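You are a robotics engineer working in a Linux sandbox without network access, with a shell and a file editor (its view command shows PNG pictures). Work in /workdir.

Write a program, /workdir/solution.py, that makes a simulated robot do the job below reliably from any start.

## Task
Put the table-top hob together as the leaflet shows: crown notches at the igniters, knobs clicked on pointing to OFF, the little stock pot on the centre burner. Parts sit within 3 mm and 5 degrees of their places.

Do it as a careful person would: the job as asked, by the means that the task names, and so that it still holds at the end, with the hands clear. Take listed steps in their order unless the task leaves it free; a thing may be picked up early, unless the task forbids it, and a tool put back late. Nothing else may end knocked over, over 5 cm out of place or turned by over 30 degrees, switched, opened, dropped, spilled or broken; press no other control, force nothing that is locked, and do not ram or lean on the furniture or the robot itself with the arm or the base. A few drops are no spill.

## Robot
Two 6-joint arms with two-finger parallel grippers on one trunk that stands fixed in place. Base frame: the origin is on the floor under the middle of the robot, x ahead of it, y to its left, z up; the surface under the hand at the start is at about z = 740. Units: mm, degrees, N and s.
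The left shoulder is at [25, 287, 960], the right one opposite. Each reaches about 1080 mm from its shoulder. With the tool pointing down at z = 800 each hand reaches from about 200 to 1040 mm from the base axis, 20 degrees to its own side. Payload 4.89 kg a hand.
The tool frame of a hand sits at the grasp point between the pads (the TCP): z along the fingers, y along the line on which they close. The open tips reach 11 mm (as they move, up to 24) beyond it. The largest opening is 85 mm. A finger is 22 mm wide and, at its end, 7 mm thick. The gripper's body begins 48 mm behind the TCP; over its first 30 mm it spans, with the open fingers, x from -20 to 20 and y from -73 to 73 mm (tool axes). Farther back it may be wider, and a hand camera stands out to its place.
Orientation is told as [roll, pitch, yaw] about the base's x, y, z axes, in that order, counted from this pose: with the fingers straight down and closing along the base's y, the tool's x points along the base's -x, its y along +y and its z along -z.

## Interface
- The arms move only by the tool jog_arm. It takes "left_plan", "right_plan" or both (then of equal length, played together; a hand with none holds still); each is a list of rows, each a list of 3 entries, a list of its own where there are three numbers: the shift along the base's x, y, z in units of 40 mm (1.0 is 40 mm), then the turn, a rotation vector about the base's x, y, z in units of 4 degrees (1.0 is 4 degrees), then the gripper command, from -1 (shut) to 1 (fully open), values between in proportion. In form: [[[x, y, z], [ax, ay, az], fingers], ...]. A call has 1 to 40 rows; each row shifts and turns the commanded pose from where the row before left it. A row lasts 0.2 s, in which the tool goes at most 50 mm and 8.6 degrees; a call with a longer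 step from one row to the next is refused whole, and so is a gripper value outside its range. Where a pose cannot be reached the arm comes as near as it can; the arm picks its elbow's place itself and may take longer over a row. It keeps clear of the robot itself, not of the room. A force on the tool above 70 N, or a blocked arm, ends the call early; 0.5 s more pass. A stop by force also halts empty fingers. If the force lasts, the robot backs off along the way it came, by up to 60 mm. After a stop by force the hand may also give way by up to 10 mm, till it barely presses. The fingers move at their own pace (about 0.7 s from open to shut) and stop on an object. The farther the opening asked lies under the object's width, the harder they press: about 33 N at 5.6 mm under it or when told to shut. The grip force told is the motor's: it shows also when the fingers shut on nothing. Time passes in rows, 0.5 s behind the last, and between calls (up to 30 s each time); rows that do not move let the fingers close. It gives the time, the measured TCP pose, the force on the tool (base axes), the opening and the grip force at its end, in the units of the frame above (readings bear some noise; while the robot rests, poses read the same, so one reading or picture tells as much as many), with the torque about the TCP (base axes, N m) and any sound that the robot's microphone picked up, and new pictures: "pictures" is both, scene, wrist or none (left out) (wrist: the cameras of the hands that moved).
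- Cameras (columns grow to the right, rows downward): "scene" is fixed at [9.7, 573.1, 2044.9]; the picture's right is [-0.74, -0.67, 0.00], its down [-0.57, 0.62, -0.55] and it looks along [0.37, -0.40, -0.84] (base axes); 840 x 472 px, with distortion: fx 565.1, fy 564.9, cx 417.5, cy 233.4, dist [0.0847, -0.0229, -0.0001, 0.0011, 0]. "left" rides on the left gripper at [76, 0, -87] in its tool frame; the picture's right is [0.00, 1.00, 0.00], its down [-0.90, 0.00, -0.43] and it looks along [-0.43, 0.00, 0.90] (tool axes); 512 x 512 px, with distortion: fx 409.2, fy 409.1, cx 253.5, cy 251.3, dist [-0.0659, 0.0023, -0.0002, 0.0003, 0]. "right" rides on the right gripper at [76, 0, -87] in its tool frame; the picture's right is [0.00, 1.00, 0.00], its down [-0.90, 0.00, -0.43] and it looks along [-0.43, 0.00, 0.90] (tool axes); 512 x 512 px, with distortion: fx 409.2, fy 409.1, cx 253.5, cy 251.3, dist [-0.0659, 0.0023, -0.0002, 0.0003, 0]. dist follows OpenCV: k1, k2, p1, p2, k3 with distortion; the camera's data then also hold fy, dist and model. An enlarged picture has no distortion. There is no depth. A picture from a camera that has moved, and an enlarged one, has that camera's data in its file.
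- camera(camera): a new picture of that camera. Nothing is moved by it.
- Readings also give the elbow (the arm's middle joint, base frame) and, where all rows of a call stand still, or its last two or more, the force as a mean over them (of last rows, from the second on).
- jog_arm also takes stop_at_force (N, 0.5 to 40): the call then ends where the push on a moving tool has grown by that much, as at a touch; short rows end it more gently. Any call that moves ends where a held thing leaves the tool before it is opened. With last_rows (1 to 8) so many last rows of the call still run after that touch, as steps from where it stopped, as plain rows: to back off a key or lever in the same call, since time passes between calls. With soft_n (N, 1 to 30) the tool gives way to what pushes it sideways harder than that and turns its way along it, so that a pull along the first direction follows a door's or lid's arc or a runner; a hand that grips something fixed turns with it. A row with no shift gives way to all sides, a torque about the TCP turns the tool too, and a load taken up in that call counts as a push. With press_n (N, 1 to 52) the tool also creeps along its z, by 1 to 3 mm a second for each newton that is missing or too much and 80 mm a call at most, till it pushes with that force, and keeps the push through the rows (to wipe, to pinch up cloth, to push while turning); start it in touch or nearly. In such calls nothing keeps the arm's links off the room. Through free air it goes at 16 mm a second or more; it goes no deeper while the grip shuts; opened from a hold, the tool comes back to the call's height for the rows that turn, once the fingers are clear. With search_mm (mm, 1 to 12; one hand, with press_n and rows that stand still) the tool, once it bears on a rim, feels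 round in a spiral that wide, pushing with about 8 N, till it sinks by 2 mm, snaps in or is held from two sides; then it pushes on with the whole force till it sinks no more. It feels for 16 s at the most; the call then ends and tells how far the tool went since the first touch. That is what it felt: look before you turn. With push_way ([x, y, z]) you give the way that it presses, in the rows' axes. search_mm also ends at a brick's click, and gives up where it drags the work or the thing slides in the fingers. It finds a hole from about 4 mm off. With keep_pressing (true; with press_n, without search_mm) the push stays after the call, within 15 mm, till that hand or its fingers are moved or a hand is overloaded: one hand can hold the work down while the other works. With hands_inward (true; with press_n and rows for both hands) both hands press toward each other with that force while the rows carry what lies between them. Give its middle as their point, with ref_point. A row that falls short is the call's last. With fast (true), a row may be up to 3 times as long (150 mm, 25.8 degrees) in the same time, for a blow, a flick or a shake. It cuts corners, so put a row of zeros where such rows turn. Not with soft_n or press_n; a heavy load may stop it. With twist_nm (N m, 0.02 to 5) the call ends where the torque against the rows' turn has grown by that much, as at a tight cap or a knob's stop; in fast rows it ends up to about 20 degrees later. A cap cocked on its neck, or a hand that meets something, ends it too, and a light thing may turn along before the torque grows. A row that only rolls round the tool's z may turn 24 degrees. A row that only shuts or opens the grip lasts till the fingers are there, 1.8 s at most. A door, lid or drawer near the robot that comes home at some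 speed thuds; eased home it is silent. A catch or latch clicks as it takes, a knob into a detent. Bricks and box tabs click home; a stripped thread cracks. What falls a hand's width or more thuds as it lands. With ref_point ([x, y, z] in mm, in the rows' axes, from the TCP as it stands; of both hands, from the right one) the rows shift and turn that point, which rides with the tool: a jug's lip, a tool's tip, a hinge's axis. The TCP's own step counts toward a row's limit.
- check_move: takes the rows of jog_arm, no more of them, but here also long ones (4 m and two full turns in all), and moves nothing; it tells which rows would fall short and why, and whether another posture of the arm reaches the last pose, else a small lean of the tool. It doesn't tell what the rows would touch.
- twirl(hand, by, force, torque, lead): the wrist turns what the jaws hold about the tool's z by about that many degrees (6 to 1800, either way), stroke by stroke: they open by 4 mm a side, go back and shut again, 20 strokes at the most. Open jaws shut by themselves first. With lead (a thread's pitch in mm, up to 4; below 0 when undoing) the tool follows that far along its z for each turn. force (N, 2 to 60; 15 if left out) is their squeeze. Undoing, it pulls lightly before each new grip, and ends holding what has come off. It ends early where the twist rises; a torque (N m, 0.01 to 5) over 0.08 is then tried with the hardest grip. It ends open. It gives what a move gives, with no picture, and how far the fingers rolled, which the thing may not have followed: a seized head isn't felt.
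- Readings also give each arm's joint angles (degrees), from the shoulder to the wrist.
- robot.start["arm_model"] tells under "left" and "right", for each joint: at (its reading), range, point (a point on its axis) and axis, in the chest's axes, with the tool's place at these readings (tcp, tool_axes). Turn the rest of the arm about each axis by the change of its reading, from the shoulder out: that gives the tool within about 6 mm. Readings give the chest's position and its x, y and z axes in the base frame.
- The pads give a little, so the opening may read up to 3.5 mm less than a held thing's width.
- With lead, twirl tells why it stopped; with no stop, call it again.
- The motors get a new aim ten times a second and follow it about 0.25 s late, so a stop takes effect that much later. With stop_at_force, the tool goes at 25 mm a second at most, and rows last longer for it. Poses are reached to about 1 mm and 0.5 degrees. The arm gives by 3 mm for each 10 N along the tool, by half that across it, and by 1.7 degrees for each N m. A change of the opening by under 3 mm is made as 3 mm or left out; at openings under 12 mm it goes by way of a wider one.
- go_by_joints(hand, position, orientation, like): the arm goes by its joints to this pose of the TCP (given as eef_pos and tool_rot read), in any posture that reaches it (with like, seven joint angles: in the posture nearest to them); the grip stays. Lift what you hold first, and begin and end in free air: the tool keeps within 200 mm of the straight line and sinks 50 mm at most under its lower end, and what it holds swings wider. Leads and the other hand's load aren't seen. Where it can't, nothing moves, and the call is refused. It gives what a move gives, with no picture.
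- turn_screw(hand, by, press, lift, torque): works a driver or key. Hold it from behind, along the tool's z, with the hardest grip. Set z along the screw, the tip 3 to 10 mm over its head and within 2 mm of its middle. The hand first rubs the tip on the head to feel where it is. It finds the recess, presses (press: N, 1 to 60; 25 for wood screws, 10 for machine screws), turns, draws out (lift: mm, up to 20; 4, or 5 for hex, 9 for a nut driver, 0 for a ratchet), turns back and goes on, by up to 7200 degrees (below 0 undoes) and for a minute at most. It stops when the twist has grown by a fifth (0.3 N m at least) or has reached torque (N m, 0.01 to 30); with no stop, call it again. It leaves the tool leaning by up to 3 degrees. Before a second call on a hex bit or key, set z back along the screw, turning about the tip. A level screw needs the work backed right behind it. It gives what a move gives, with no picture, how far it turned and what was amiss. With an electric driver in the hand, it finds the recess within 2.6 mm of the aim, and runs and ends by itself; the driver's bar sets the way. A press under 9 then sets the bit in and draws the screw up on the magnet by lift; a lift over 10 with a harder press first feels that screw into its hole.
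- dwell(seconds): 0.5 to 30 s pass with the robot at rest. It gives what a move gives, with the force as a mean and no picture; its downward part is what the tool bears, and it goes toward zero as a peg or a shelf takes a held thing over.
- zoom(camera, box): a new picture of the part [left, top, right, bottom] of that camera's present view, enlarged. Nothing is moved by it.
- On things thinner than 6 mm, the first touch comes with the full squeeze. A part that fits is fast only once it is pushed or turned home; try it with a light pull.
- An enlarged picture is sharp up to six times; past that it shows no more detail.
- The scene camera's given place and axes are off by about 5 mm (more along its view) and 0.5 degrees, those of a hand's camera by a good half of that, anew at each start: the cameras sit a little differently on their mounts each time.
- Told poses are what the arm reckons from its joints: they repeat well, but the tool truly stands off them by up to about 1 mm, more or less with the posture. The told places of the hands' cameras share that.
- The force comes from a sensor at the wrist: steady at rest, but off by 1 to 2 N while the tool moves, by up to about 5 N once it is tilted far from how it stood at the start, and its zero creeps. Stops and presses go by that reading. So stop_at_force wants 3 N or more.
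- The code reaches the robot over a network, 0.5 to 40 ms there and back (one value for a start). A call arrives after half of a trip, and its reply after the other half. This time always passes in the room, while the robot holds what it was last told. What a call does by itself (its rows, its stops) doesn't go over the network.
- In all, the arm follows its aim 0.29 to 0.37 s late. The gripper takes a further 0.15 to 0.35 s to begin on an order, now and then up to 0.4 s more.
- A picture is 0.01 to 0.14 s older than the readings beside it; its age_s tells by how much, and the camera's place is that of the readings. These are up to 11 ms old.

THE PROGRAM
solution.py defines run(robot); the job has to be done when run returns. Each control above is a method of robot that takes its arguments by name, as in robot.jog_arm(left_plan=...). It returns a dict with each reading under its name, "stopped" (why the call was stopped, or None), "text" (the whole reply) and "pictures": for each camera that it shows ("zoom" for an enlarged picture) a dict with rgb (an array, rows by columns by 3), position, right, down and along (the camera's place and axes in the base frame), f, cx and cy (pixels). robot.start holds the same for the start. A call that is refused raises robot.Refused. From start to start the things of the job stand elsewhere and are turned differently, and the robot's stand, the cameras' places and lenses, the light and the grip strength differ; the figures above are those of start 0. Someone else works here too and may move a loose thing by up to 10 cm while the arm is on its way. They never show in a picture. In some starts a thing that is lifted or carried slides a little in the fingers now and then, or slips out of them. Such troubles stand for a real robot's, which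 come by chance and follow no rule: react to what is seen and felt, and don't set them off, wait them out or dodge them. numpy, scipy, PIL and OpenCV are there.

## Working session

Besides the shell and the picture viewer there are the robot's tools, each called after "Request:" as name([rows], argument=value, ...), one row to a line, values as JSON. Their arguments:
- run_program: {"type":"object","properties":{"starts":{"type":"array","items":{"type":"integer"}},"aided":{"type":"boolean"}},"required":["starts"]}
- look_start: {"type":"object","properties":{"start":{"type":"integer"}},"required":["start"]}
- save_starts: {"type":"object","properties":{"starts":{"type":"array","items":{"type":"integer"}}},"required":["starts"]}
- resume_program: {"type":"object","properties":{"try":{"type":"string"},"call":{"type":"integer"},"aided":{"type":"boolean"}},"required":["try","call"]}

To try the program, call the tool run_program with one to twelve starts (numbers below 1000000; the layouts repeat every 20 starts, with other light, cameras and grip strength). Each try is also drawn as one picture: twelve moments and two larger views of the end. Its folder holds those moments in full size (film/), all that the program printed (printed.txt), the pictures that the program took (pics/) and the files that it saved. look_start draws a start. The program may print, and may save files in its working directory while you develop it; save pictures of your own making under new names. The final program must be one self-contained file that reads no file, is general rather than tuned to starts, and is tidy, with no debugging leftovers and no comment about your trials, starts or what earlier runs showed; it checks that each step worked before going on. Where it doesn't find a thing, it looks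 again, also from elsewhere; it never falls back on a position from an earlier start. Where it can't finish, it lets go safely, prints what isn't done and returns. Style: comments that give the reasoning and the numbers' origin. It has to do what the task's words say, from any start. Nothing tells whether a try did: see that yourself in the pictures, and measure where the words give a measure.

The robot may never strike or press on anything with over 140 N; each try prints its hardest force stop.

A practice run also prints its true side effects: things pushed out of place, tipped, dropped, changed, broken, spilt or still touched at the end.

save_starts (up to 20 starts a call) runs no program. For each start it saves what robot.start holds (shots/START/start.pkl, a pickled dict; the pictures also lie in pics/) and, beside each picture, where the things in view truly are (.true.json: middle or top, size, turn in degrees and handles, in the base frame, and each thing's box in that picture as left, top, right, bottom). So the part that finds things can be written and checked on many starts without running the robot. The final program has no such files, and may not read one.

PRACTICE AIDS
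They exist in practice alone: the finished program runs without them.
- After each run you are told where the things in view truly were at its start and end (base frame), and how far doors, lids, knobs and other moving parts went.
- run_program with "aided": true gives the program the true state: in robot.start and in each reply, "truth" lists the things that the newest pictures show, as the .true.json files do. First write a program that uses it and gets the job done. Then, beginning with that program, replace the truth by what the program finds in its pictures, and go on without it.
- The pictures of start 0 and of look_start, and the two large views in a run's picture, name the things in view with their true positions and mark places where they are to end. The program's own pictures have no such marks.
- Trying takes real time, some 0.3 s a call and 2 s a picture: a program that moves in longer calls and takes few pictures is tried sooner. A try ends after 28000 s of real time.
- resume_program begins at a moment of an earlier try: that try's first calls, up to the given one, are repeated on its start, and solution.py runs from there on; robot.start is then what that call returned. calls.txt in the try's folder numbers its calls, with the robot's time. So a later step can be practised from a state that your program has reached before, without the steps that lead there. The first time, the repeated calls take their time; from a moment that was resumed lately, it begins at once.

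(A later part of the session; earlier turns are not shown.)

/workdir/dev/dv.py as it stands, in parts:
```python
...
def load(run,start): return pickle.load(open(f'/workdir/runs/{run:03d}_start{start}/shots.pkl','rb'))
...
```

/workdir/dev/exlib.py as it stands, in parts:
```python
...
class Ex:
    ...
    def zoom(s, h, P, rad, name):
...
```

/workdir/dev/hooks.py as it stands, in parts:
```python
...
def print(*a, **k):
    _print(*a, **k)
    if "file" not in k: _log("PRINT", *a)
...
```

View /tmp/a.png

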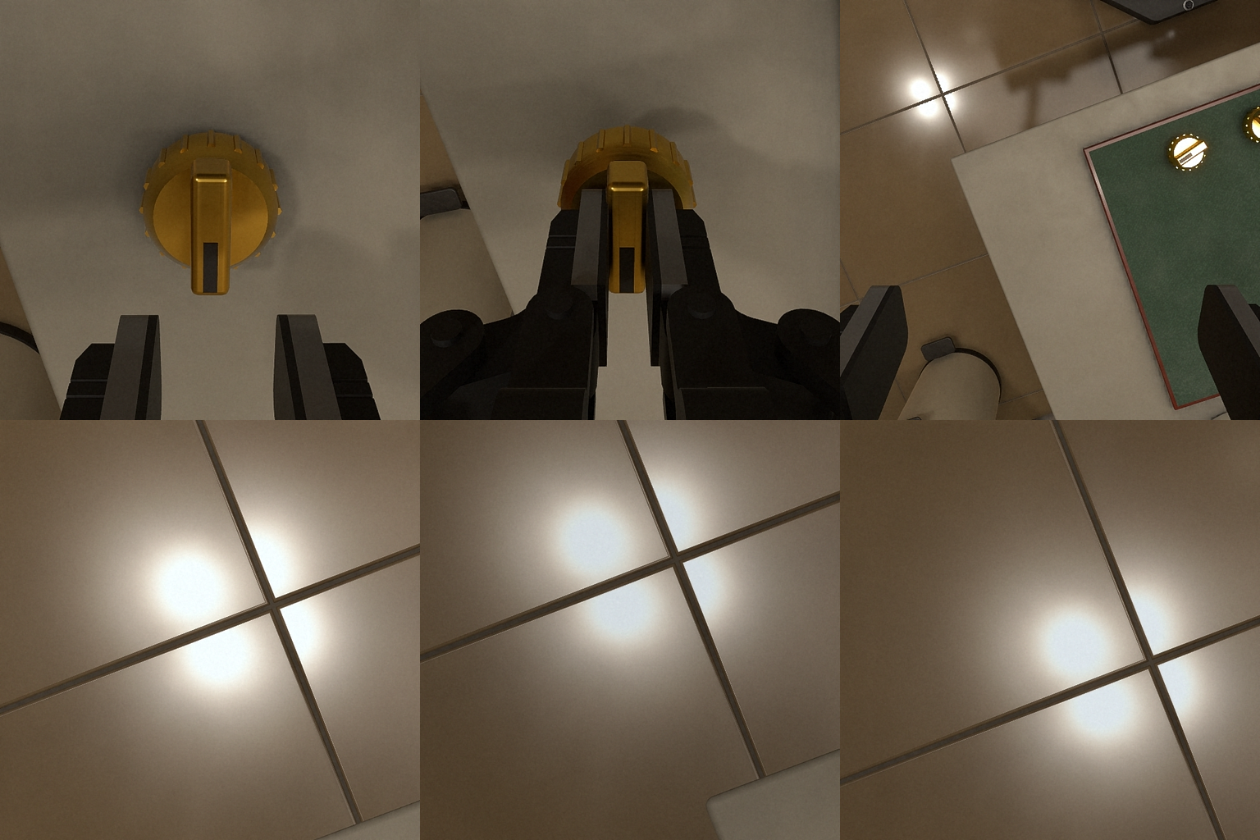

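```bash
cd /workdir && cat /tmp/dr.py; python /tmp/dr.py 2>&1 | tail -80; cat dev/drops.py
```

```text
import re,glob,numpy as np
for d in sorted(glob.glob('runs/0[12]*_*')):
    try: L=open(d+'/log.txt').read().split('\n')
    except: continue
    for i,l in enumerate(L):
        if 'INJECTED' in l or ('left the tool' in l and ' jog ' in l):
            plan=[x for x in L[:i] if 'PLAN' in x or 'TIP' in x]
            if not plan: continue
            name=re.search(r'(PLAN|TIP) (\w+( \w+)?)',plan[-1]).group(2)
            m=re.search(r'(?:\} |[a-z] )\[([-\d. ]+)\] y(\S+) t(\S+)',l); at=np.array(m.group(1).split(),float)
            f=next((x for x in L[i:] if 'FOUND' in x),None)
            m2=f and re.search(r'FOUND (.*) \[([-\d. ]+)\] y(\S+) t(\S+)',f)
            if 'grate' in name or 'pot' in name: continue
            if m2:
                b=np.array(m2.group(2).split(),float)
                print(d[5:], 'I' if 'INJ' in l else 'N', name, at.round(), 't',m.group(3),'->', (b-at)[:2].round(), 'z',b[2].round(), 'd',np.hypot(*(b-at)[:2]).round(), 't',m2.group(4))
            else: print(d[5:], 'I' if 'INJ' in l else 'N', name, at.round(), 't',m.group(3),'-> LOST')
022_start48 I medium crown [ -75. -180.   24.] t 0.3 -> [  1. -25.] z 0.0 d 25.0 t 0.1
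022_start48 I small cover [80. 85. 41.] t 0.3 -> [  5. -63.] z -0.0 d 64.0 t 3.5
022_start48 I right knob [-137. -262.   39.] t 16.5 -> [233. 245.] z 9.0 d 338.0 t 31.3
022_start51 I medium crown [  23. -333.   -7.] t 0.2 -> [-0. -1.] z -55.0 d 1.0 t 0.2
022_start51 I medium crown [ -22. -143.   33.] t 0.5 -> [-24.  -0.] z 3.0 d 24.0 t 4.7
022_start51 I inner cover [ 0. -0. 36.] t 0.2 -> [0. 0.] z 23.0 d 1.0 t 0.2
022_start51 I small cover [80. -5. 42.] t 0.3 -> [ -3. -26.] z -3.0 d 26.0 t 9.2
022_start53 N medium crown [  10. -279.   59.] t 0.3 -> [  5. -23.] z -54.0 d 24.0 t 0.1
022_start53 N medium crown [ -30. -176.   62.] t 0.5 -> [  6. -14.] z 6.0 d 15.0 t 20.5
022_start53 I medium crown [   0. -168.   32.] t 0.1 -> [-9. -8.] z 9.0 d 12.0 t 0.3
022_start53 N ring cover [64.  7. 76.] t 0.4 -> [-37.  32.] z 17.0 d 49.0 t 27.8
022_start53 I inner cover [16. -9. 49.] t 0.5 -> [33.  1.] z 28.0 d 33.0 t 0.6
022_start53 I inner cover [-0. -0. 38.] t 0.1 -> [-0. -0.] z 21.0 d 0.0 t 0.1
022_start53 I medium cover [   0. -168.   29.] t 0.4 -> [-0.  0.] z 16.0 d 0.0 t 0.1
022_start54 I big crown [-85. 224.  37.] t 0.4 -> [ 7. 65.] z -26.0 d 65.0 t 34.7
022_start54 I medium cover [  27. -159.   45.] t 0.2 -> [21.  4.] z 7.0 d 22.0 t 22.0
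022_start54 I small cover [80.  6. 41.] t 0.4 -> [  5. -68.] z 0.0 d 68.0 t 0.1
026_start48 N knob right [217. -40.  94.] t 40.1 -> [-67. -44.] z -54.0 d 80.0 t 0.1
027_start60 I small crown [  58. -424.   -7.] t 0.2 -> [ 22. -19.] z -54.0 d 29.0 t 0.2
027_start60 I inner cover [-0. -0. 50.] t 0.4 -> [-1.  0.] z 21.0 d 1.0 t 0.2
027_start60 I small cover [ -0. 167.  33.] t 0.2 -> [-3.  1.] z 36.0 d 3.0 t 169.6
027_start60 I left bezel [-138.  140.   33.] t 0.3 -> [  1. -55.] z -1.0 d 55.0 t 0.2
027_start60 I left bezel [-135.  164.   34.] t 0.2 -> [-1. -3.] z 12.0 d 3.0 t 31.9
027_start60 I left knob [-156.  166.   37.] t 0.2 -> [4. 0.] z 17.0 d 4.0 t 30.3
027_start62 N big crown [-151.  306.   11.] t 0.3 -> [14. 36.] z -52.0 d 39.0 t 0.4
027_start62 N big crown [-121.  381.   10.] t 0.2 -> [-15. -37.] z -52.0 d 40.0 t 0.4
027_start62 N medium crown [ -16. -172.   63.] t 0.4 -> [  8. -42.] z 2.0 d 43.0 t 0.4
027_start62 I small cover [  0. 167.  45.] t 0.2 -> [19. -0.] z 24.0 d 19.0 t 0.7
027_start62 I small cover [ 19. 167.  38.] t 0.5 -> [-0.  1.] z 25.0 d 1.0 t 1.2
027_start62 N middle bezel [ -79. -515.   37.] t 0.1 -> [ 10. -40.] z -64.0 d 41.0 t 0.4
027_start62 I right bezel [  73. -550.  -10.] t 0.5 -> [-2. -1.] z -63.0 d 2.0 t 0.4
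027_start63 I big crown [-96. 326.  38.] t 0.3 -> [3. 1.] z -52.0 d 3.0 t 0.2
027_start63 I inner crown [ 88. 313.  15.] t 0.2 -> [14. 46.] z -52.0 d 48.0 t 0.2
027_start63 I inner cover [159. 358.  15.] t 0.5 -> [41. 62.] z -61.0 d 75.0 t 0.2
027_start65 I big crown [-68.  40.  35.] t 0.3 -> [-27.  -1.] z 6.0 d 27.0 t 9.6
027_start65 I medium crown [ -12. -188.   30.] t 0.3 -> [  8. -30.] z 2.0 d 30.0 t 0.1
027_start65 N small crown [-96.  -7.  63.] t 0.6 -> [  4. -53.] z 4.0 d 53.0 t 20.3
027_start65 N small cover [  70. -527.  -10.] t 0.4 -> [ -4. -10.] z -63.0 d 11.0 t 0.1
027_start65 N left bezel [ -97. -377.   30.] t 0.3 -> [ 24. -52.] z -53.0 d 57.0 t 0.1
027_start65 I left bezel [-145.  167.   28.] t 0.3 -> [ 1. -0.] z 1.0 d 1.0 t 1.7
027_start65 N middle bezel [ -99. -373.   17.] t 0.1 -> [ 18. -45.] z -49.0 d 48.0 t 10.9
027_start66 I small cover [ -96. -132.   24.] t 0.4 -> [  4. -56.] z 3.0 d 56.0 t 17.3
027_start66 I small cover [ 24. 168.  45.] t 0.2 -> [-16.   1.] z 23.0 d 16.0 t 12.0
027_start66 I middle bezel [-145.    1.   28.] t 0.2 -> [-0. -1.] z -0.0 d 1.0 t 0.1
027_start66 I left knob [-138. -380.  -32.] t 0.1 -> [-0.  0.] z -55.0 d 0.0 t 0.1
027_start67 I inner crown [ 80. 198.  32.] t 0.3 -> [  0. 110.] z -32.0 d 110.0 t 174.7
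027_start67 I inner crown [106. 348. -46.] t 0.2 -> [ 8. 13.] z -52.0 d 15.0 t 0.1
027_start67 I inner cover [317. 365. -39.] t 0.2 -> [-0. -1.] z -62.0 d 1.0 t 0.1
027_start67 I inner cover [79. -9. 46.] t 0.1 -> [ 1. 29.] z -0.0 d 29.0 t 0.1
027_start67 N inner cover [67. 16. 72.] t 1.1 -> [18. 24.] z 1.0 d 30.0 t 0.1
027_start67 I small cover [-95. 150.  23.] t 0.2 -> [  2. -17.] z 5.0 d 17.0 t 18.7
027_start67 I small cover [-93. 134.  35.] t 18.7 -> [ 3. -6.] z 4.0 d 7.0 t 16.3
027_start67 I right bezel [-145. -167.   27.] t 0.2 -> [ 0. -1.] z -0.0 d 1.0 t 0.1
027_start67 I left knob [-137. -314.  -46.] t 0.1 -> [ 1. -0.] z -54.0 d 1.0 t 0.1
027_start70 I big crown [-144.  362.  -32.] t 0.3 -> [ 1. -1.] z -55.0 d 2.0 t 0.1
027_start70 I big crown [-2. -0. 36.] t 0.3 -> [1. 1.] z 2.0 d 1.0 t 0.1
027_start70 I medium cover [   9. -549.   21.] t 0.1 -> [-8. -9.] z -64.0 d 12.0 t 0.1
027_start70 I medium cover [  29. -160.   38.] t 0.3 -> [ 23. -15.] z 6.0 d 28.0 t 16.8
027_start70 I right bezel [-145. -167.   19.] t 0.1 -> [-0. -0.] z 0.0 d 0.0 t 0.1
027_start70 I middle knob [-156.   -0.   36.] t 0.1 -> [31.  1.] z 9.0 d 31.0 t 23.3
027_start72 I big crown [-1. -0. 19.] t 0.4 -> [-2. -1.] z 3.0 d 2.0 t 0.1
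027_start72 I inner crown [ 80. 229.  32.] t 0.4 -> [-1. 51.] z -55.0 d 51.0 t 0.1
027_start73 I middle bezel [-137.  -94.   54.] t 0.3 -> [ -3. -75.] z 6.0 d 75.0 t 18.4
027_start73 I middle bezel [-136.  -23.   56.] t 3.2 -> [  1. -72.] z -2.0 d 72.0 t 0.1
027_start73 I middle bezel [-135.   -6.   48.] t 0.4 -> [ 0. -0.] z 10.0 d 0.0 t 31.1
027_start73 I right bezel [-137. -169.   34.] t 0.0 -> [-2.  0.] z 6.0 d 2.0 t 16.9
027_start73 I middle knob [-137. -289.  -12.] t 0.5 -> [-2. -8.] z -55.0 d 8.0 t 0.1
027_start73 I middle knob [-137. -242.   36.] t 0.7 -> [203. 162.] z 19.0 d 259.0 t 120.0
027_start74 I small crown [  96. -531.  -56.] t 0.5 -> [10. 10.] z -63.0 d 14.0 t 0.1
027_start74 I left bezel [-137.   83.   33.] t 0.1 -> [  2. -53.] z 5.0 d 53.0 t 11.0
027_start75 I inner cover [ 0. -0. 34.] t 0.2 -> [0. 1.] z 22.0 d 1.0 t 0.1
027_start75 I medium cover [ 107. -427.   17.] t 0.0 -> [ 1. -0.] z -55.0 d 1.0 t 0.1
027_start75 I left bezel [ -30. -391.   16.] t 0.2 -> [12. -9.] z -55.0 d 15.0 t 0.1
027_start75 I left bezel [-137. -235.   33.] t 0.2 -> [  1. -42.] z -57.0 d 42.0 t 20.8
029_start81 N left knob [-138.  130.   95.] t 0.5 -> [ -3. -48.] z -1.0 d 48.0 t 0.3
029_start86 N right knob [-171. -289.   80.] t 19.5 -> LOST
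029_start95 N big crown [-97. 373.  11.] t 0.4 -> [-40.   6.] z -54.0 d 40.0 t 0.2
029_start95 N left bezel [ -39. -428.   14.] t 0.2 -> [ 41. -49.] z -53.0 d 65.0 t 0.2
029_start97 N big crown [-57. 359.  28.] t 0.3 -> [-33.  -9.] z -55.0 d 35.0 t 0.3
029_start97 N inner cover [214. 371.  -3.] t 0.5 -> [-0. -3.] z -61.0 d 3.0 t 0.3

# ======== development: lets go of the load at random moments of a carry
import random
_R = random.Random()
_jog2 = Arm.jog
_RATE = 0.0045
def _dj(self, rows, **o):
    who = [f.name for f in traceback.extract_stack()]
    if self.load is not None and "put" in who and "sink" not in who and "let_go" not in who and holding(self):
        k = next((i for i in range(len(rows)) if _R.random() < _RATE), None)
        if k is not None:
            wide = self.opening + 9
            plan = [[[float(v) / 40 for v in s], [float(v) / 4 for v in t], float(2 * self.order / FULL - 1) if i < k - 1 else float(2 * wide / FULL - 1)]
                    for i, (s, t) in enumerate((list(rows) + [STILL] * 3)[:k + 2])][:40]
            r = self.take_in(self.robot.jog_arm(**{self.side + "_plan": plan}, pictures="none")); _T["calls"] += 1
            _log("INJECTED", self.load.kind.name, _h(self.at @ self.held))
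            r = _jog2(self, [STILL] * 2)
            r["stopped"] = "injected: the held thing left the tool"
            return r
    return _jog2(self, rows, **o)
Arm.jog = _dj
```

```bash
cd /workdir && cat > solution.py <<'E'
def run(robot):
    print(robot.start.get("text"))
    for i in range(3):
        robot.camera(camera="right"); robot.zoom(camera="scene", box=[330, 20, 560, 250])
    print(robot.dwell(seconds=0.5)["text"])
    robot.camera(camera="right"); robot.zoom(camera="scene", box=[330, 20, 560, 250])
E
```

```text
(no output)
```

Request:
resume_program(try="032_start145", call=507)

```text
start 145: the program ran to its end; ended at 966 s after 9 calls; force stops 0; side effects: hob knob medium on the floor; picture: runs/033_start145/film.png
truly, at the start (base frame, mm): table-top hob middle [555.0, 70.0, 781.0], turned -90.0 degrees; small burner crown middle [610.0, -357.0, 758.0], turned -20.0 degrees; small burner cover middle [657.0, -457.0, 746.0], turned -2.0 degrees; medium burner crown middle [610.0, -263.0, 758.0], turned 140.0 degrees; medium burner cover middle [559.0, -491.0, 746.0], turned 20.0 degrees; big burner crown middle [470.0, 464.0, 758.0], turned 166.0 degrees; ring burner cover middle [613.0, 440.0, 755.0], turned -90.0 degrees; inner burner crown middle [707.0, 485.0, 758.0], turned -90.0 degrees; inner burner cover middle [707.0, 400.0, 755.0], turned -90.0 degrees; side grate middle [825.0, 267.0, 771.0], turned -90.0 degrees; ringed centre grate middle [825.0, -105.0, 771.0], turned -90.0 degrees; side grate middle [825.0, 92.0, 771.0], turned -90.0 degrees; knob bezel middle [523.0, -241.0, 753.0], turned -90.0 degrees; knob bezel middle [523.0, -310.0, 753.0], turned -90.0 degrees; knob bezel middle [523.0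, -379.0, 753.0], turned -90.0 degrees; little stock pot middle [842.0, -348.0, 803.0], turned -93.0 degrees
truly, at the end (base frame, mm): table-top hob middle [555.0, 70.0, 781.0], turned -90.0 degrees; small burner crown middle [589.0, 237.0, 816.0], turned -90.0 degrees; small burner cover middle [589.0, 237.0, 826.0], turned -2.0 degrees; medium burner crown middle [588.0, -96.0, 816.0], turned -88.0 degrees; medium burner cover middle [588.0, -97.0, 826.0], turned 24.0 degrees; big burner crown middle [588.0, 70.0, 816.0], turned -90.0 degrees; ring burner cover middle [589.0, 70.0, 826.0], turned -90.0 degrees; inner burner crown middle [588.0, 70.0, 821.0], turned -105.0 degrees; inner burner cover middle [589.0, 70.0, 831.0], turned -105.0 degrees; side grate middle [587.0, 236.0, 825.0], turned -90.0 degrees; ringed centre grate middle [589.0, 71.0, 825.0], turned -90.0 degrees; side grate middle [588.0, -98.0, 825.0], turned -90.0 degrees; knob bezel middle [443.0, 237.0, 807.0], turned -90.0 degrees; knob bezel middle [443.0, 70.0, 807.0], turned -75.0 degrees; knob bezel middle [443.0, -97.0, 807.0], turned -75.0 degrees; little stock pot middle [842.0, -348.0, 803.0], turned -93.0 degrees
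t: 964.9
left_eef_pos: [318.9, 718.7, 1149.5]
left_tool_rot: [-0.2, 0.1, 30.3]
left_contact_force: [-0.3, 0.3, -0.8]
left_moment: [-0.03, -0.03, -0.02]
left_grip_width: 84.8
left_grip_force: 0.0
left_joint angles: [-68.9, -16.2, 0.0, 102.7, 86.3, 89.9, -38.7]
left_elbow: [24.0, 306.9, 1368.0]
right_eef_pos: [450.6, -461.3, 837.5]
right_tool_rot: [-0.2, -0.2, -12.1]
right_contact_force: [0.5, -0.9, 0.6]
right_moment: [0.13, 0.07, 0.02]
right_grip_width: 0.0
right_grip_force: 23.8
right_joint angles: [-25.9, 3.0, 0.0, 138.1, 141.4, 90.2, -13.8]
right_elbow: [82.8, -424.0, 1384.0]
right joints allow a turn about the tool's z of: [180.0, -160.0]
chest position: [0.0, -0.0, 960.1]
chest axes: [[1.0, -0.0001, 0.0], [0.0001, 1.0, -0.0001], [0.0, 0.0001, 1.0]]
stopped in row 4 (right hand): the held thing left the tool; the commanded pose is now the measured one
t: 966.0
left_eef_pos: [318.8, 718.7, 1149.5]
left_tool_rot: [-0.2, 0.1, 30.3]
left_contact_force: [-0.3, 0.2, -0.3]
left_mean force: [-0.19, 0.36, -0.42]
left_moment: [-0.02, -0.04, -0.02]
left_grip_width: 84.8
left_grip_force: 0.0
left_joint angles: [-69.0, -16.2, 0.0, 102.7, 86.3, 89.9, -38.7]
left_elbow: [24.0, 306.9, 1368.0]
right_eef_pos: [450.6, -461.3, 837.5]
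right_tool_rot: [-0.1, -0.2, -12.1]
right_contact_force: [0.7, -1.3, 0.4]
right_mean force: [0.76, -1.28, 0.33]
right_moment: [0.18, 0.08, 0.01]
right_grip_width: 0.0
right_grip_force: 23.9
right_joint angles: [-26.0, 3.0, 0.0, 138.1, 141.3, 90.0, -13.9]
right_elbow: [83.0, -422.9, 1383.9]
chest position: [0.0, -0.0, 960.1]
chest axes: [[1.0, 0.0, 0.0], [0.0, 1.0, 0.0], [0.0, 0.0, 1.0]]
heard: thud, thud
```

```bash
cd /workdir && cat src/*.py > solution.py; ls runs/033_start145/pics | grep png | tail -12; python - <<'E'
import cv2,numpy as np,glob
fs=sorted(glob.glob('runs/033_start145/pics/*.png'))[-8:]
print(fs)
ims=[cv2.resize(cv2.imread(f),(400,400)) for f in fs]
cv2.imwrite('/tmp/a.png',np.vstack([np.hstack(ims[0::2]),np.hstack(ims[1::2])]))
E
```

```text
560_right.png
561_zoom.png
562_right.png
563_zoom.png
564_right.png
565_zoom.png
567_right.png
568_zoom.png
['runs/033_start145/pics/560_right.png', 'runs/033_start145/pics/561_zoom.png', 'runs/033_start145/pics/562_right.png', 'runs/033_start145/pics/563_zoom.png', 'runs/033_start145/pics/564_right.png', 'runs/033_start145/pics/565_zoom.png', 'runs/033_start145/pics/567_right.png', 'runs/033_start145/pics/568_zoom.png']
```

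View /tmp/a.png

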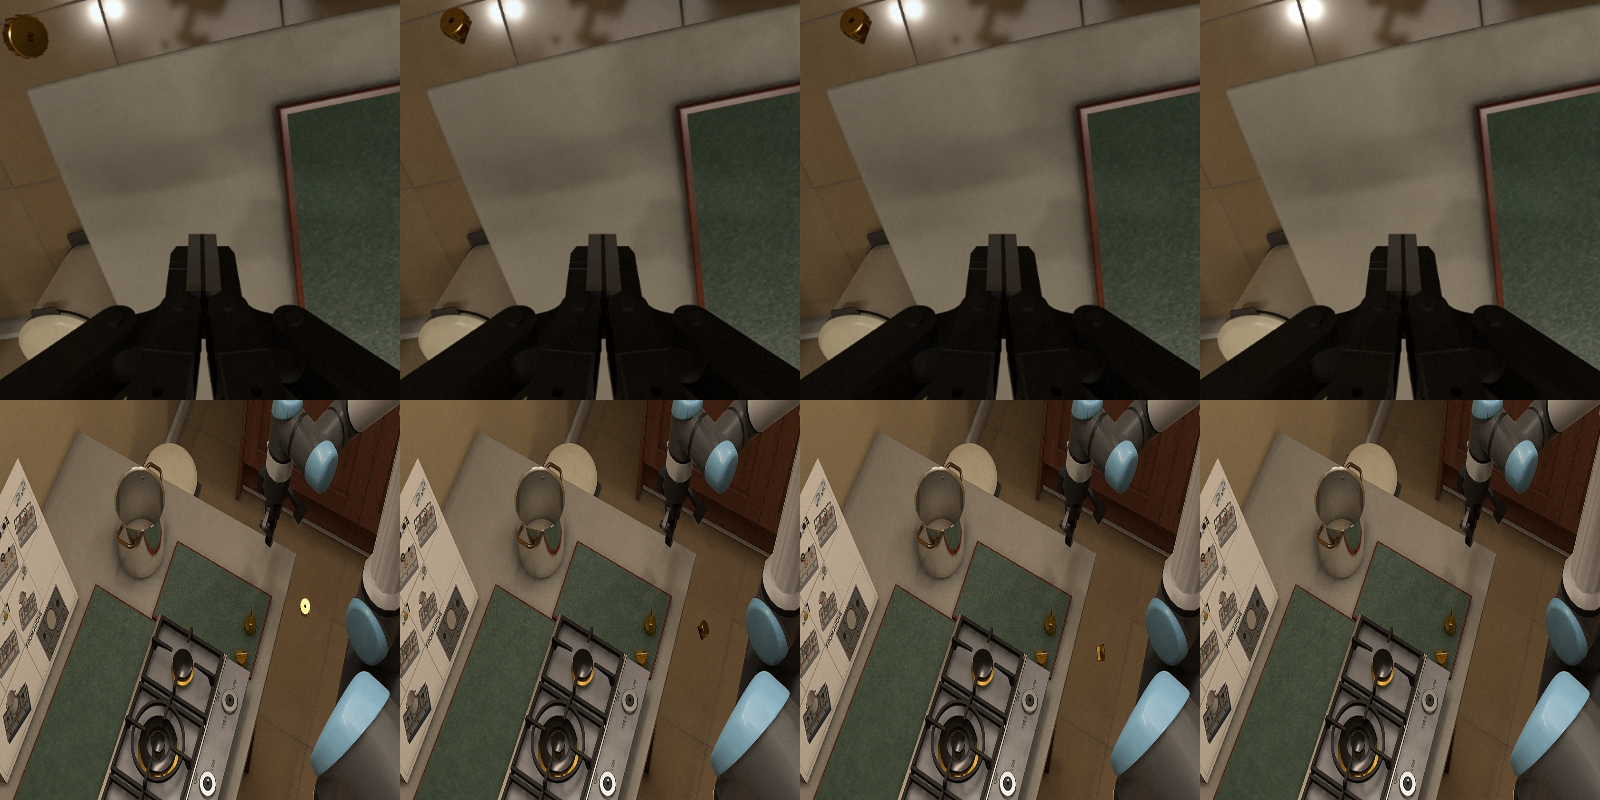

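```bash
cd /workdir && cat > dev/exp145.py <<'E'
import numpy as np, cv2
ORDER, TOP, STEP = @ORDER@, @TOP@, @STEP@
def run(robot):
    g = 2 * ORDER / 85 - 1
    def jog(rows, **o):
        r = robot.jog_arm(right_plan=[[[v / 40 for v in s], [0, 0, 0], g] for s in rows], pictures="none", **o)
        print(round(r["t"], 2), r["right_eef_pos"], r["right_grip_width"], r["right_grip_force"], r["right_contact_force"], r["stopped"])
        return r
    jog([(0, 0, 0)] * 2)
    r = jog([(0, 0, z) for z in (2, 4, 6, 6, 6, 4, 2, 0)])
    ims = [robot.camera(camera="right")["pictures"]["right"]["rgb"]]
    z = 30
    while z < TOP and not r["stopped"]:
        r = jog([(0, 0, STEP), (0, 0, 0)]); z += STEP
    ims.append(robot.camera(camera="right")["pictures"]["right"]["rgb"])
    robot.dwell(seconds=1.0)
    ims.append(robot.camera(camera="right")["pictures"]["right"]["rgb"])
    cv2.imwrite("out.png", np.hstack(ims)[..., ::-1])
E
mk(){ sed "s/@ORDER@/$1/;s/@TOP@/$2/;s/@STEP@/$3/" dev/exp145.py > solution.py; }; mk 0 90 24
```

```text
(no output)
```

Request:
resume_program(try="032_start145", call=503)

```text
start 145: the program ran to its end; ended at 965 s after 7 calls; force stops 0; side effects: hob knob medium on the floor; picture: runs/034_start145/film.png
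truly, at the start (base frame, mm): table-top hob middle [555.0, 70.0, 781.0], turned -90.0 degrees; small burner crown middle [610.0, -357.0, 758.0], turned -20.0 degrees; small burner cover middle [657.0, -457.0, 746.0], turned -2.0 degrees; medium burner crown middle [610.0, -263.0, 758.0], turned 140.0 degrees; medium burner cover middle [559.0, -491.0, 746.0], turned 20.0 degrees; big burner crown middle [470.0, 464.0, 758.0], turned 166.0 degrees; ring burner cover middle [613.0, 440.0, 755.0], turned -90.0 degrees; inner burner crown middle [707.0, 485.0, 758.0], turned -90.0 degrees; inner burner cover middle [707.0, 400.0, 755.0], turned -90.0 degrees; side grate middle [825.0, 267.0, 771.0], turned -90.0 degrees; ringed centre grate middle [825.0, -105.0, 771.0], turned -90.0 degrees; side grate middle [825.0, 92.0, 771.0], turned -90.0 degrees; knob bezel middle [523.0, -241.0, 753.0], turned -90.0 degrees; knob bezel middle [523.0, -310.0, 753.0], turned -90.0 degrees; knob bezel middle [523.0, -379.0, 753.0], turned -90.0 degrees; little stock pot middle [842.0, -348.0, 803.0], turned -93.0 degrees
truly, at the end (base frame, mm): table-top hob middle [555.0, 70.0, 781.0], turned -90.0 degrees; small burner crown middle [589.0, 237.0, 816.0], turned -90.0 degrees; small burner cover middle [589.0, 237.0, 826.0], turned -2.0 degrees; medium burner crown middle [588.0, -96.0, 816.0], turned -88.0 degrees; medium burner cover middle [588.0, -97.0, 826.0], turned 24.0 degrees; big burner crown middle [588.0, 70.0, 816.0], turned -90.0 degrees; ring burner cover middle [589.0, 70.0, 826.0], turned -90.0 degrees; inner burner crown middle [588.0, 70.0, 821.0], turned -105.0 degrees; inner burner cover middle [589.0, 70.0, 831.0], turned -105.0 degrees; side grate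 middle [587.0, 236.0, 825.0], turned -90.0 degrees; ringed centre grate middle [589.0, 71.0, 825.0], turned -90.0 degrees; side grate middle [588.0, -98.0, 825.0], turned -90.0 degrees; knob bezel middle [443.0, 237.0, 807.0], turned -90.0 degrees; knob bezel middle [443.0, 70.0, 807.0], turned -75.0 degrees; knob bezel middle [443.0, -97.0, 807.0], turned -75.0 degrees; little stock pot middle [842.0, -348.0, 803.0], turned -93.0 degrees
960.4 [450.7, -485.5, 783.7] 10.0 32.3 [0.9, -1.1, 1.1] None
962.7 [450.5, -485.6, 813.5] 10.0 33.3 [0.7, -0.2, -0.6] None
963.8 [450.3, -485.2, 837.4] 0.0 23.8 [0.5, -0.7, -0.2] stopped in row 2 (right hand): the held thing left the tool; the commanded pose is now the measured one
```

```bash
cd /workdir; sed "s/@ORDER@/8.0/;s/@TOP@/90/;s/@STEP@/24/" dev/exp145.py > solution.py
```

```text
(no output)
```

Request:
resume_program(try="032_start145", call=503)

```text
start 145: the program ran to its end; ended at 968 s after 9 calls; force stops 0; side effects: hob knob medium is still touched; picture: runs/035_start145/film.png
truly, at the start (base frame, mm): table-top hob middle [555.0, 70.0, 781.0], turned -90.0 degrees; small burner crown middle [610.0, -357.0, 758.0], turned -20.0 degrees; small burner cover middle [657.0, -457.0, 746.0], turned -2.0 degrees; medium burner crown middle [610.0, -263.0, 758.0], turned 140.0 degrees; medium burner cover middle [559.0, -491.0, 746.0], turned 20.0 degrees; big burner crown middle [470.0, 464.0, 758.0], turned 166.0 degrees; ring burner cover middle [613.0, 440.0, 755.0], turned -90.0 degrees; inner burner crown middle [707.0, 485.0, 758.0], turned -90.0 degrees; inner burner cover middle [707.0, 400.0, 755.0], turned -90.0 degrees; side grate middle [825.0, 267.0, 771.0],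 turned -90.0 degrees; ringed centre grate middle [825.0, -105.0, 771.0], turned -90.0 degrees; side grate middle [825.0, 92.0, 771.0], turned -90.0 degrees; knob bezel middle [523.0, -241.0, 753.0], turned -90.0 degrees; knob bezel middle [523.0, -310.0, 753.0], turned -90.0 degrees; knob bezel middle [523.0, -379.0, 753.0], turned -90.0 degrees; little stock pot middle [842.0, -348.0, 803.0], turned -93.0 degrees
truly, at the end (base frame, mm): table-top hob middle [555.0, 70.0, 781.0], turned -90.0 degrees; small burner crown middle [589.0, 237.0, 816.0], turned -90.0 degrees; small burner cover middle [589.0, 237.0, 826.0], turned -2.0 degrees; medium burner crown middle [588.0, -96.0, 816.0], turned -88.0 degrees; medium burner cover middle [588.0, -97.0, 826.0], turned 24.0 degrees; big burner crown middle [588.0, 70.0, 816.0], turned -90.0 degrees; ring burner cover middle [589.0, 70.0, 826.0], turned -90.0 degrees; inner burner crown middle [588.0, 70.0, 821.0], turned -105.0 degrees; inner burner cover middle [589.0, 70.0, 831.0], turned -105.0 degrees; side grate middle [587.0, 236.0, 825.0], turned -90.0 degrees; ringed centre grate middle [589.0, 71.0, 825.0], turned -90.0 degrees; side grate middle [588.0, -98.0, 825.0], turned -90.0 degrees; knob bezel middle [443.0, 237.0, 807.0], turned -90.0 degrees; knob bezel middle [443.0, 70.0, 807.0], turned -75.0 degrees; knob bezel middle [443.0, -97.0, 807.0], turned -75.0 degrees; little stock pot middle [842.0, -348.0, 803.0], turned -93.0 degrees
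960.6 [450.7, -485.6, 783.8] 10.0 19.0 [0.7, -0.9, 1.2] None
962.9 [450.7, -485.7, 813.2] 10.0 18.6 [0.8, -0.4, -0.6] None
963.9 [450.6, -485.5, 837.6] 10.0 18.8 [0.7, -0.9, -0.6] None
965.0 [450.2, -485.5, 861.5] 10.0 19.2 [0.3, -1.3, -1.0] None
966.0 [450.1, -485.4, 885.2] 10.0 19.2 [0.8, -0.6, -0.7] None
```

```bash
cd /workdir; python - <<'E'
import cv2,numpy as np
cv2.imwrite('/tmp/a.png',np.vstack([cv2.imread(f'runs/{r}_start145/out.png')[:400] for r in ('034','035')]))
E
```

```text
(no output)
```

View /tmp/a.png

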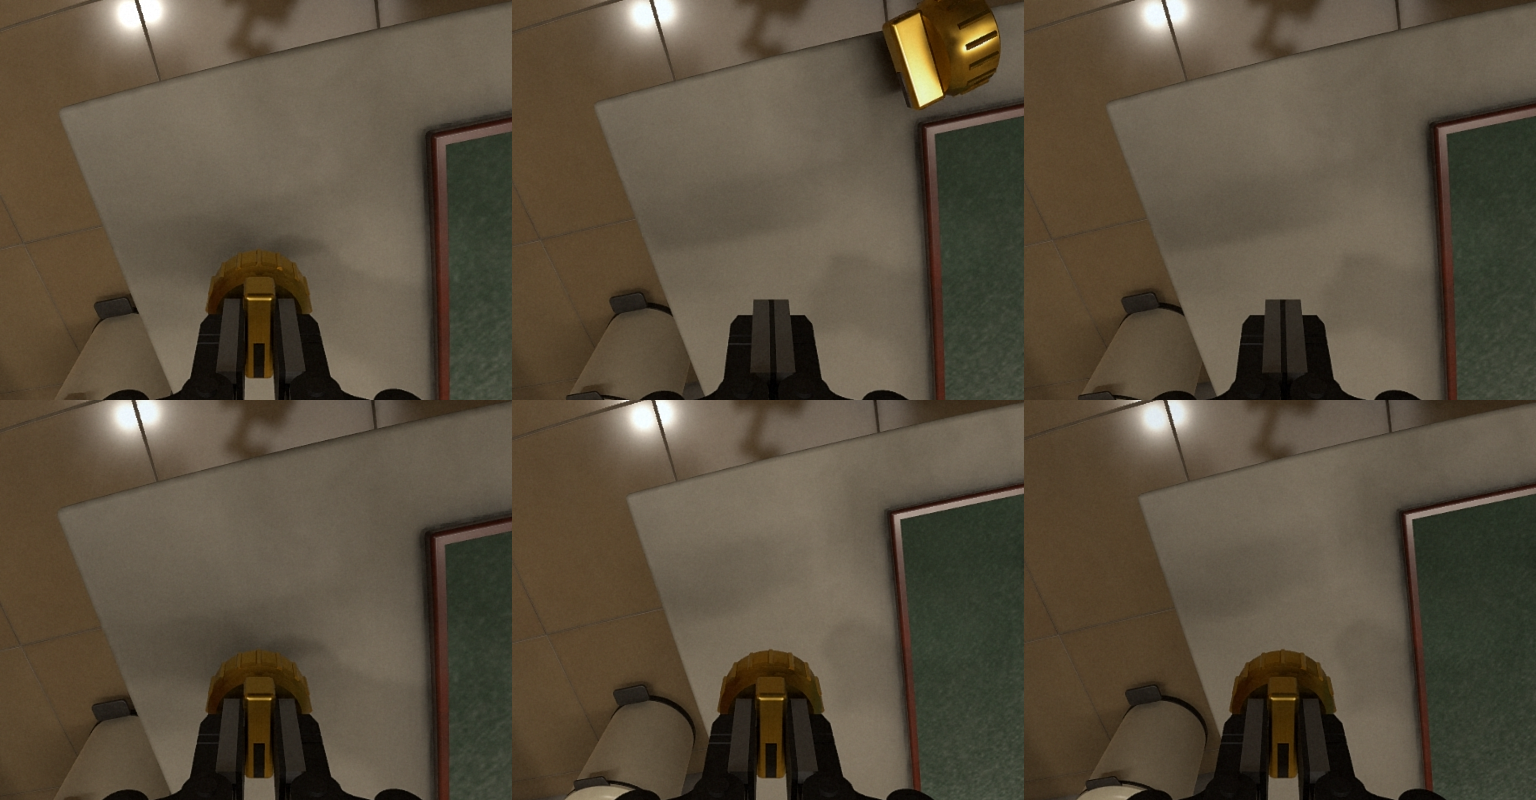

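```bash
cd /workdir && cat src/*.py > solution.py; grep -H "knob.*\(left the tool\|slipped\|edge\|slid\)" runs/0*/printed.txt | grep -v injected | cut -c1-150; grep -h "left the tool" runs/0*/printed.txt | grep -v injected | grep -v "^stopped\|^96" | cut -d: -f1 | sed 's/left \|right \|middle //' | sort | uniq -c; python - <<'E'
import glob,json,re
fs=sorted(glob.glob('runs/032_start145/pics/*_zoom.json'),key=lambda f:int(re.findall(r'(\d+)_zoom',f)[0]))
calls=[l.split() for l in open('runs/032_start145/calls.txt')]
z=[c for c in calls if c[3]=='zoom']
for f,c in zip(fs,z):
    j=json.load(open(f))
    if int(c[0])>510 and j['position'][2]<1000: print(f[-14:],c[0],c[1],j.get('position'),j.get('along'))
E
```

```text
runs/021_start16/printed.txt:right knob: stopped in row 9 (right hand): the held thing left the tool; the commanded pose is now the measured one
runs/021_start9/printed.txt:middle knob: stopped in row 40 (right hand): the held thing left the tool; the commanded pose is now the measured one
runs/026_start48/printed.txt:right knob: stopped in row 29 (right hand): the held thing left the tool; the commanded pose is now the measured one
runs/029_start81/printed.txt:left knob: stopped in row 36 (right hand): the held thing left the tool; the commanded pose is now the measured one
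runs/029_start86/printed.txt:right knob: stopped in row 10 (left hand): the held thing left the tool; the commanded pose is now the measured one
runs/030_start109/printed.txt:left knob: stopped in row 7 (left hand): the held thing left the tool; the commanded pose is now the measured one
runs/030_start109/printed.txt:middle knob: stopped in row 7 (right hand): the held thing left the tool; the commanded pose is now the measured one
runs/030_start109/printed.txt:middle knob: stopped in row 4 (right hand): the held thing left the tool; the commanded pose is now the measured one
runs/031_start133/printed.txt:middle knob: stopped in row 4 (right hand): the held thing left the tool; the commanded pose is now the measured one
runs/031_start133/printed.txt:right knob: stopped in row 11 (right hand): the held thing left the tool; the commanded pose is now the measured one
runs/032_start145/printed.txt:left knob: stopped in row 4 (right hand): the held thing left the tool; the commanded pose is now the measured one
runs/032_start145/printed.txt:middle knob: stopped in row 7 (left hand): the held thing left the tool; the commanded pose is now the measured one
      9 bezel
      7 big crown
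     11 grate
      4 inner cover
      2 inner crown
     12 knob
      4 medium crown
      2 ring cover
      3 small cover
      3 small crown
/829_zoom.json 763 2216.9 [429.6, -235.4, 939.7] [0.1081, -0.4137, -0.9039]
/834_zoom.json 768 2225.7 [428.5, -236.3, 908.8] [0.1184, -0.4174, -0.901]
/836_zoom.json 770 2234.9 [375.7, 238.0, 970.7] [0.428, 0.0036, -0.9038]
/837_zoom.json 771 2235.0 [375.7, 238.0, 970.7] [0.428, 0.0036, -0.9038]
1100_zoom.json 1026 3453.6 [517.3, -193.0, 940.0] [-0.3811, -0.1992, -0.9028]
1378_zoom.json 1299 4560.9 [515.7, -189.6, 939.1] [-0.3791, -0.2032, -0.9028]
1383_zoom.json 1304 4569.6 [516.0, -189.6, 909.8] [-0.3787, -0.2061, -0.9022]
1386_zoom.json 1306 4577.8 [377.4, 71.9, 971.6] [0.4304, -0.0066, -0.9026]
1387_zoom.json 1307 4577.9 [377.3, 71.9, 971.5] [0.4304, -0.0066, -0.9026]
```

```bash
cd /workdir && sed -i "s#runs/0\[12\]\*_\*#runs/03[01]_*#" /tmp/dr.py && python /tmp/dr.py | grep " N "; for r in 030_start109 031_start133; do grep -B4 "jog.*left the tool" runs/$r/log.txt | cut -c1-210 | grep -v "^--" | tail -16; done
```

```text
030_start109 N left knob [-178. -287.   20.] t 0.5 -> [ 4. -4.] z -54.0 d 5.0 t 0.1
030_start109 N middle knob [ -82. -414.   21.] t 0.5 -> [1. 2.] z -54.0 d 2.0 t 0.1
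030_start109 N middle knob [-160. -420.   38.] t 0.6 -> [ -3. -18.] z -53.0 d 18.0 t 0.1
030_start112 N big crown [-98. 307.  71.] t 1.0 -> [ 2. 25.] z -53.0 d 25.0 t 0.3
030_start112 N inner crown [ 81. 307.  19.] t 0.5 -> [4. 4.] z -52.0 d 5.0 t 0.3
030_start112 N right bezel [  98. -499.   -5.] t 13.7 -> [0. 8.] z -58.0 d 8.0 t 14.0
030_start113 N inner crown [117. 416.  12.] t 0.5 -> [1. 5.] z -53.0 d 5.0 t 0.1
030_start115 N small cover [-100. -226.   51.] t 10.0 -> [  4. -60.] z -55.0 d 60.0 t 0.2
031_start120 N inner cover [275. 354.  -8.] t 0.3 -> [1. 2.] z -63.0 d 2.0 t 0.0
031_start121 N middle bezel [-145.   -1.   62.] t 0.6 -> [-0.  1.] z 0.0 d 1.0 t 0.3
031_start133 N middle knob [ -81. -433.   37.] t 0.5 -> [ 9. -8.] z -55.0 d 12.0 t 0.2
031_start133 N right knob [-138. -307.   19.] t 0.2 -> [ 12. -22.] z -56.0 d 25.0 t 0.2
[483 922s]   fit take [483] [-177.79 -287.8   -53.2 ] y-85.0 t0.3 d [-0.46 -1.5   0.23] [ 0.1 -0.3  0.1] s0.78
[484 926s]   jog left 13 {'stop_at_force': 6} [-177.5  -287.97    3.99] y-84.9 t0.3 F [0.7, 0.5, 0.8] w 21.6 g 0.1 []
[485 928s]   jog left 7 {'stop_at_force': 6} [-177.59 -287.85   -9.21] y-84.9 t0.5 F [0.8, 0.3, 0.4] w 21.6 g 0.0 []
[486 929s]   jog left 2 {} [-177.69 -287.85   -9.21] y-84.9 t0.5 F [1.2, 0.4, 0.7] w 10.0 g 31.5 []
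[487 931s]   jog left 7 {} [-177.91 -287.49   20.19] y-84.9 t0.5 F [1.1, 0.7, -0.4] w 0.0 g 25.9 ['stopped in row 7 (left hand): the held thing left the tool; the commanded pose is now the measured one']
[524 1034s]   fit take [524] [ -81.92 -413.46  -53.51] y104.0 t0.4 d [-0.37  0.62 -0.27] [ 0.  -0.3 -0.2] s0.75
[525 1038s]   jog right 13 {'stop_at_force': 6} [ -81.39 -413.68    3.6 ] y104.5 t0.3 F [0.2, -1.0, 0.2] w 20.7 g 0.0 []
[526 1040s]   jog right 7 {'stop_at_force': 6} [ -82.18 -414.47   -9.4 ] y104.0 t0.6 F [0.0, -1.1, 0.0] w 20.7 g 0.0 []
[527 1042s]   jog right 2 {} [ -82.18 -414.47   -9.4 ] y104.0 t0.6 F [0.0, -0.9, -0.3] w 10.0 g 31.9 []
[528 1043s]   jog right 7 {} [ -81.99 -414.4    21.1 ] y104.0 t0.5 F [0.0, -1.1, 0.1] w 0.0 g 25.5 ['stopped in row 7 (right hand): the held thing left the tool; the commanded pose is now the measured one']
[547 1105s]   fit <genexpr> [547] [-163.44 -438.44  -24.43] y111.3 t0.5 d [-0.03 -0.45 -0.61] [-0.   0.   0.5] s0.66
[547 1105s]   fit <genexpr> [547] [-163.29 -438.32  -24.55] y110.7 t0.7 d [ 0.01 -0.64  0.27] [-0.6  0.1 -0.1] s0.69
[547 1105s]   held [ -0.18  -0.57 -44.67] y0.6 t0.3 moved [-0.04 -0.45 -0.61] [ 0.  -0.   0.5]
[547 1105s]   route [array([-163., -438.,  -24.]), array([-137., -308.,  -24.]), array([-137.,   -0.,  -24.]), array([-134.,   -0.,   37.])]
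[548 1107s]   jog right 31 {} [-159.99 -420.29   38.26] y106.1 t0.6 F [0.3, -1.7, 0.0] w 0.0 g 23.9 ['stopped in row 4 (right hand): the held thing left the tool; the commanded pose is now the measured one']
[526 1031s]   fit <genexpr> [526] [ -70.9  -452.81  -25.2 ] y107.9 t0.6 d [-0.06 -0.38 -0.36] [0.  0.  0.1] s0.69
[526 1031s]   fit <genexpr> [526] [ -70.87 -452.52  -25.63] y107.8 t0.6 d [-0.81 -0.48  2.2 ] [-0.2  0.   0. ] s0.71
[526 1031s]   held [ -0.22  -0.52 -43.98] y0.2 t0.2 moved [-0.06 -0.38 -0.36] [ 0.  -0.   0.1]
[526 1031s]   route [array([ -71., -453.,  -25.]), array([-137., -308.,  -25.]), array([-137.,   -0.,  -25.]), array([-134.,   -0.,   37.])]
[527 1034s]   jog right 32 {} [ -80.61 -433.01   37.4 ] y102.7 t0.5 F [0.3, -1.0, -0.2] w 0.0 g 33.6 ['stopped in row 4 (right hand): the held thing left the tool; the commanded pose is now the measured one']
[568 1156s]   fit <genexpr> [568] [ -71.8  -440.23  -25.32] y121.4 t0.5 d [ 0.12 -1.09 -0.44] [ 0.   0.  -0.2] s0.68
[568 1156s]   fit <genexpr> [568] [ -71.8  -440.28  -25.49] y121.5 t0.1 d [ 0.07 -1.06 -0.6 ] [ 0.1  0.4 -0. ] s0.68
[568 1156s]   held [ -0.18  -0.46 -44.03] y-0.2 t0.1 moved [ 0.12 -1.09 -0.44] [ 0.   0.  -0.2]
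[568 1156s]   route [array([ -72., -440.,  -25.]), array([-137., -308.,  -25.]), array([-137., -167.,  -25.]), array([-134., -167.,   37.])]
[569 1159s]   jog right 28 {} [-137.72 -306.94   18.88] y61.0 t0.2 F [0.4, -1.1, -0.2] w 0.0 g 35.2 ['stopped in row 11 (right hand): the held thing left the tool; the commanded pose is now the measured one']
[613 1285s] INJECTED pot [ 0.37  0.05 73.65] y-180.0 t0.3
[614 1296s]   jog right 2 {} [-55.75  48.19 190.43] y51.4 t6.8 F [0.7, -1.5, 0.2] w 4.4 g 42.1 []
[615 1297s]   jog right 2 {} [-55.75  48.19 190.43] y51.4 t6.8 F [0.6, -1.7, 0.3] w 4.4 g 41.2 []
[616 1300s]   jog right 9 {'stop_at_force': 30} [-55.72  48.14 218.13] y51.3 t6.7 F [1.3, -2.1, -4.6] w 3.5 g 40.5 []
[617 1303s]   jog right 29 {} [  40.34 -120.93  186.37] y51.7 t6.4 F [0.1, -0.8, -0.3] w 0.0 g 35.9 ['stopped in row 12 (right hand): the held thing left the tool; the commanded pose is now the measured one']
```

```bash
cd /workdir && cat > solution.py <<'E'
import numpy as np, cv2
def run(robot):
    def jog(rows, order, **o):
        r = robot.jog_arm(right_plan=[[[v / 40 for v in s], [0, 0, 0], 2 * order / 85 - 1] for s in rows], pictures="none", **o)
        print(round(r["t"], 2), r["right_eef_pos"], r["right_grip_width"], r["right_grip_force"], r["stopped"], r["text"].split("\n")[-1][:40])
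        return r
    pic = lambda: robot.camera(camera="right")["pictures"]["right"]["rgb"]
    ims = []
    for h in (22, 54):
        jog([(0, 0, 0)] * 2, 8)
        jog([(0, 0, h / 4)] * 4 + [(0, 0, 0)], 8)
        ims.append(pic())
        jog([(0, 0, 0)] * 2, 21)
        ims.append(pic())
        jog([(0, 0, -h / 8)] * 8 + [(0, 0, 0)], 21, stop_at_force=5)
    cv2.imwrite("out.png", np.hstack(ims)[:400, :, ::-1])
E
```

```text
(no output)
```

Request:
resume_program(try="032_start145", call=503)

```text
start 145: the program ran to its end; ended at 974 s after 12 calls; force stops 0; side effects: hob knob medium on the floor; picture: runs/036_start145/film.png
truly, at the start (base frame, mm): table-top hob middle [555.0, 70.0, 781.0], turned -90.0 degrees; small burner crown middle [610.0, -357.0, 758.0], turned -20.0 degrees; small burner cover middle [657.0, -457.0, 746.0], turned -2.0 degrees; medium burner crown middle [610.0, -263.0, 758.0], turned 140.0 degrees; medium burner cover middle [559.0, -491.0, 746.0], turned 20.0 degrees; big burner crown middle [470.0, 464.0, 758.0], turned 166.0 degrees; ring burner cover middle [613.0, 440.0, 755.0], turned -90.0 degrees; inner burner crown middle [707.0, 485.0, 758.0], turned -90.0 degrees; inner burner cover middle [707.0, 400.0, 755.0], turned -90.0 degrees; side grate middle [825.0, 267.0, 771.0], turned -90.0 degrees; ringed centre grate middle [825.0, -105.0, 771.0], turned -90.0 degrees; side grate middle [825.0, 92.0, 771.0], turned -90.0 degrees; knob bezel middle [523.0, -241.0, 753.0], turned -90.0 degrees; knob bezel middle [523.0, -310.0, 753.0], turned -90.0 degrees; knob bezel middle [523.0, -379.0, 753.0], turned -90.0 degrees; little stock pot middle [842.0, -348.0, 803.0], turned -93.0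 degrees
truly, at the end (base frame, mm): table-top hob middle [555.0, 70.0, 781.0], turned -90.0 degrees; small burner crown middle [589.0, 237.0, 816.0], turned -90.0 degrees; small burner cover middle [589.0, 237.0, 826.0], turned -2.0 degrees; medium burner crown middle [588.0, -96.0, 816.0], turned -88.0 degrees; medium burner cover middle [588.0, -97.0, 826.0], turned 24.0 degrees; big burner crown middle [588.0, 70.0, 816.0], turned -90.0 degrees; ring burner cover middle [589.0, 70.0, 826.0], turned -90.0 degrees; inner burner crown middle [588.0, 70.0, 821.0], turned -105.0 degrees; inner burner cover middle [589.0, 70.0, 831.0], turned -105.0 degrees; side grate middle [587.0, 236.0, 825.0], turned -90.0 degrees; ringed centre grate middle [589.0, 71.0, 825.0], turned -90.0 degrees; side grate middle [588.0, -98.0, 825.0], turned -90.0 degrees; knob bezel middle [443.0, 237.0, 807.0], turned -90.0 degrees; knob bezel middle [443.0, 70.0, 807.0], turned -75.0 degrees; knob bezel middle [443.0, -97.0, 807.0], turned -75.0 degrees; little stock pot middle [842.0, -348.0, 803.0], turned -93.0 degrees
960.6 [450.7, -485.6, 783.8] 10.0 19.0 None chest axes: [[1.0, 0.0, 0.0], [0.0, 1.0,
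962.3 [450.8, -485.7, 805.8] 10.0 18.6 None chest axes: [[1.0, 0.0, 0.0], [0.0, 1.0,
963.5 [450.8, -485.7, 805.8] 21.1 0.1 None chest axes: [[1.0, 0.0, 0.0], [0.0, 1.0,
966.0 [450.6, -485.6, 782.8] 21.1 0.1 None chest axes: [[1.0, 0.0, 0.0], [0.0, 1.0,
967.6 [450.6, -485.5, 782.8] 10.0 19.4 None chest axes: [[1.0, 0.0, 0.0], [0.0, 1.0,
969.3 [450.6, -485.4, 836.9] 10.0 19.0 None chest axes: [[1.0, 0.0, -0.0001], [0.0, 
970.5 [450.7, -485.4, 836.8] 21.1 0.1 None chest axes: [[1.0, 0.0, 0.0], [0.0, 1.0,
973.5 [450.2, -485.5, 782.5] 21.1 0.2 None heard: thud
```

```bash
cd /workdir && cat src/*.py > solution.py; python -c "
import cv2; i=cv2.imread('runs/036_start145/out.png'); cv2.imwrite('/tmp/a.png',cv2.resize(i,None,fx=.6,fy=.6))"
```

```text
(no output)
```

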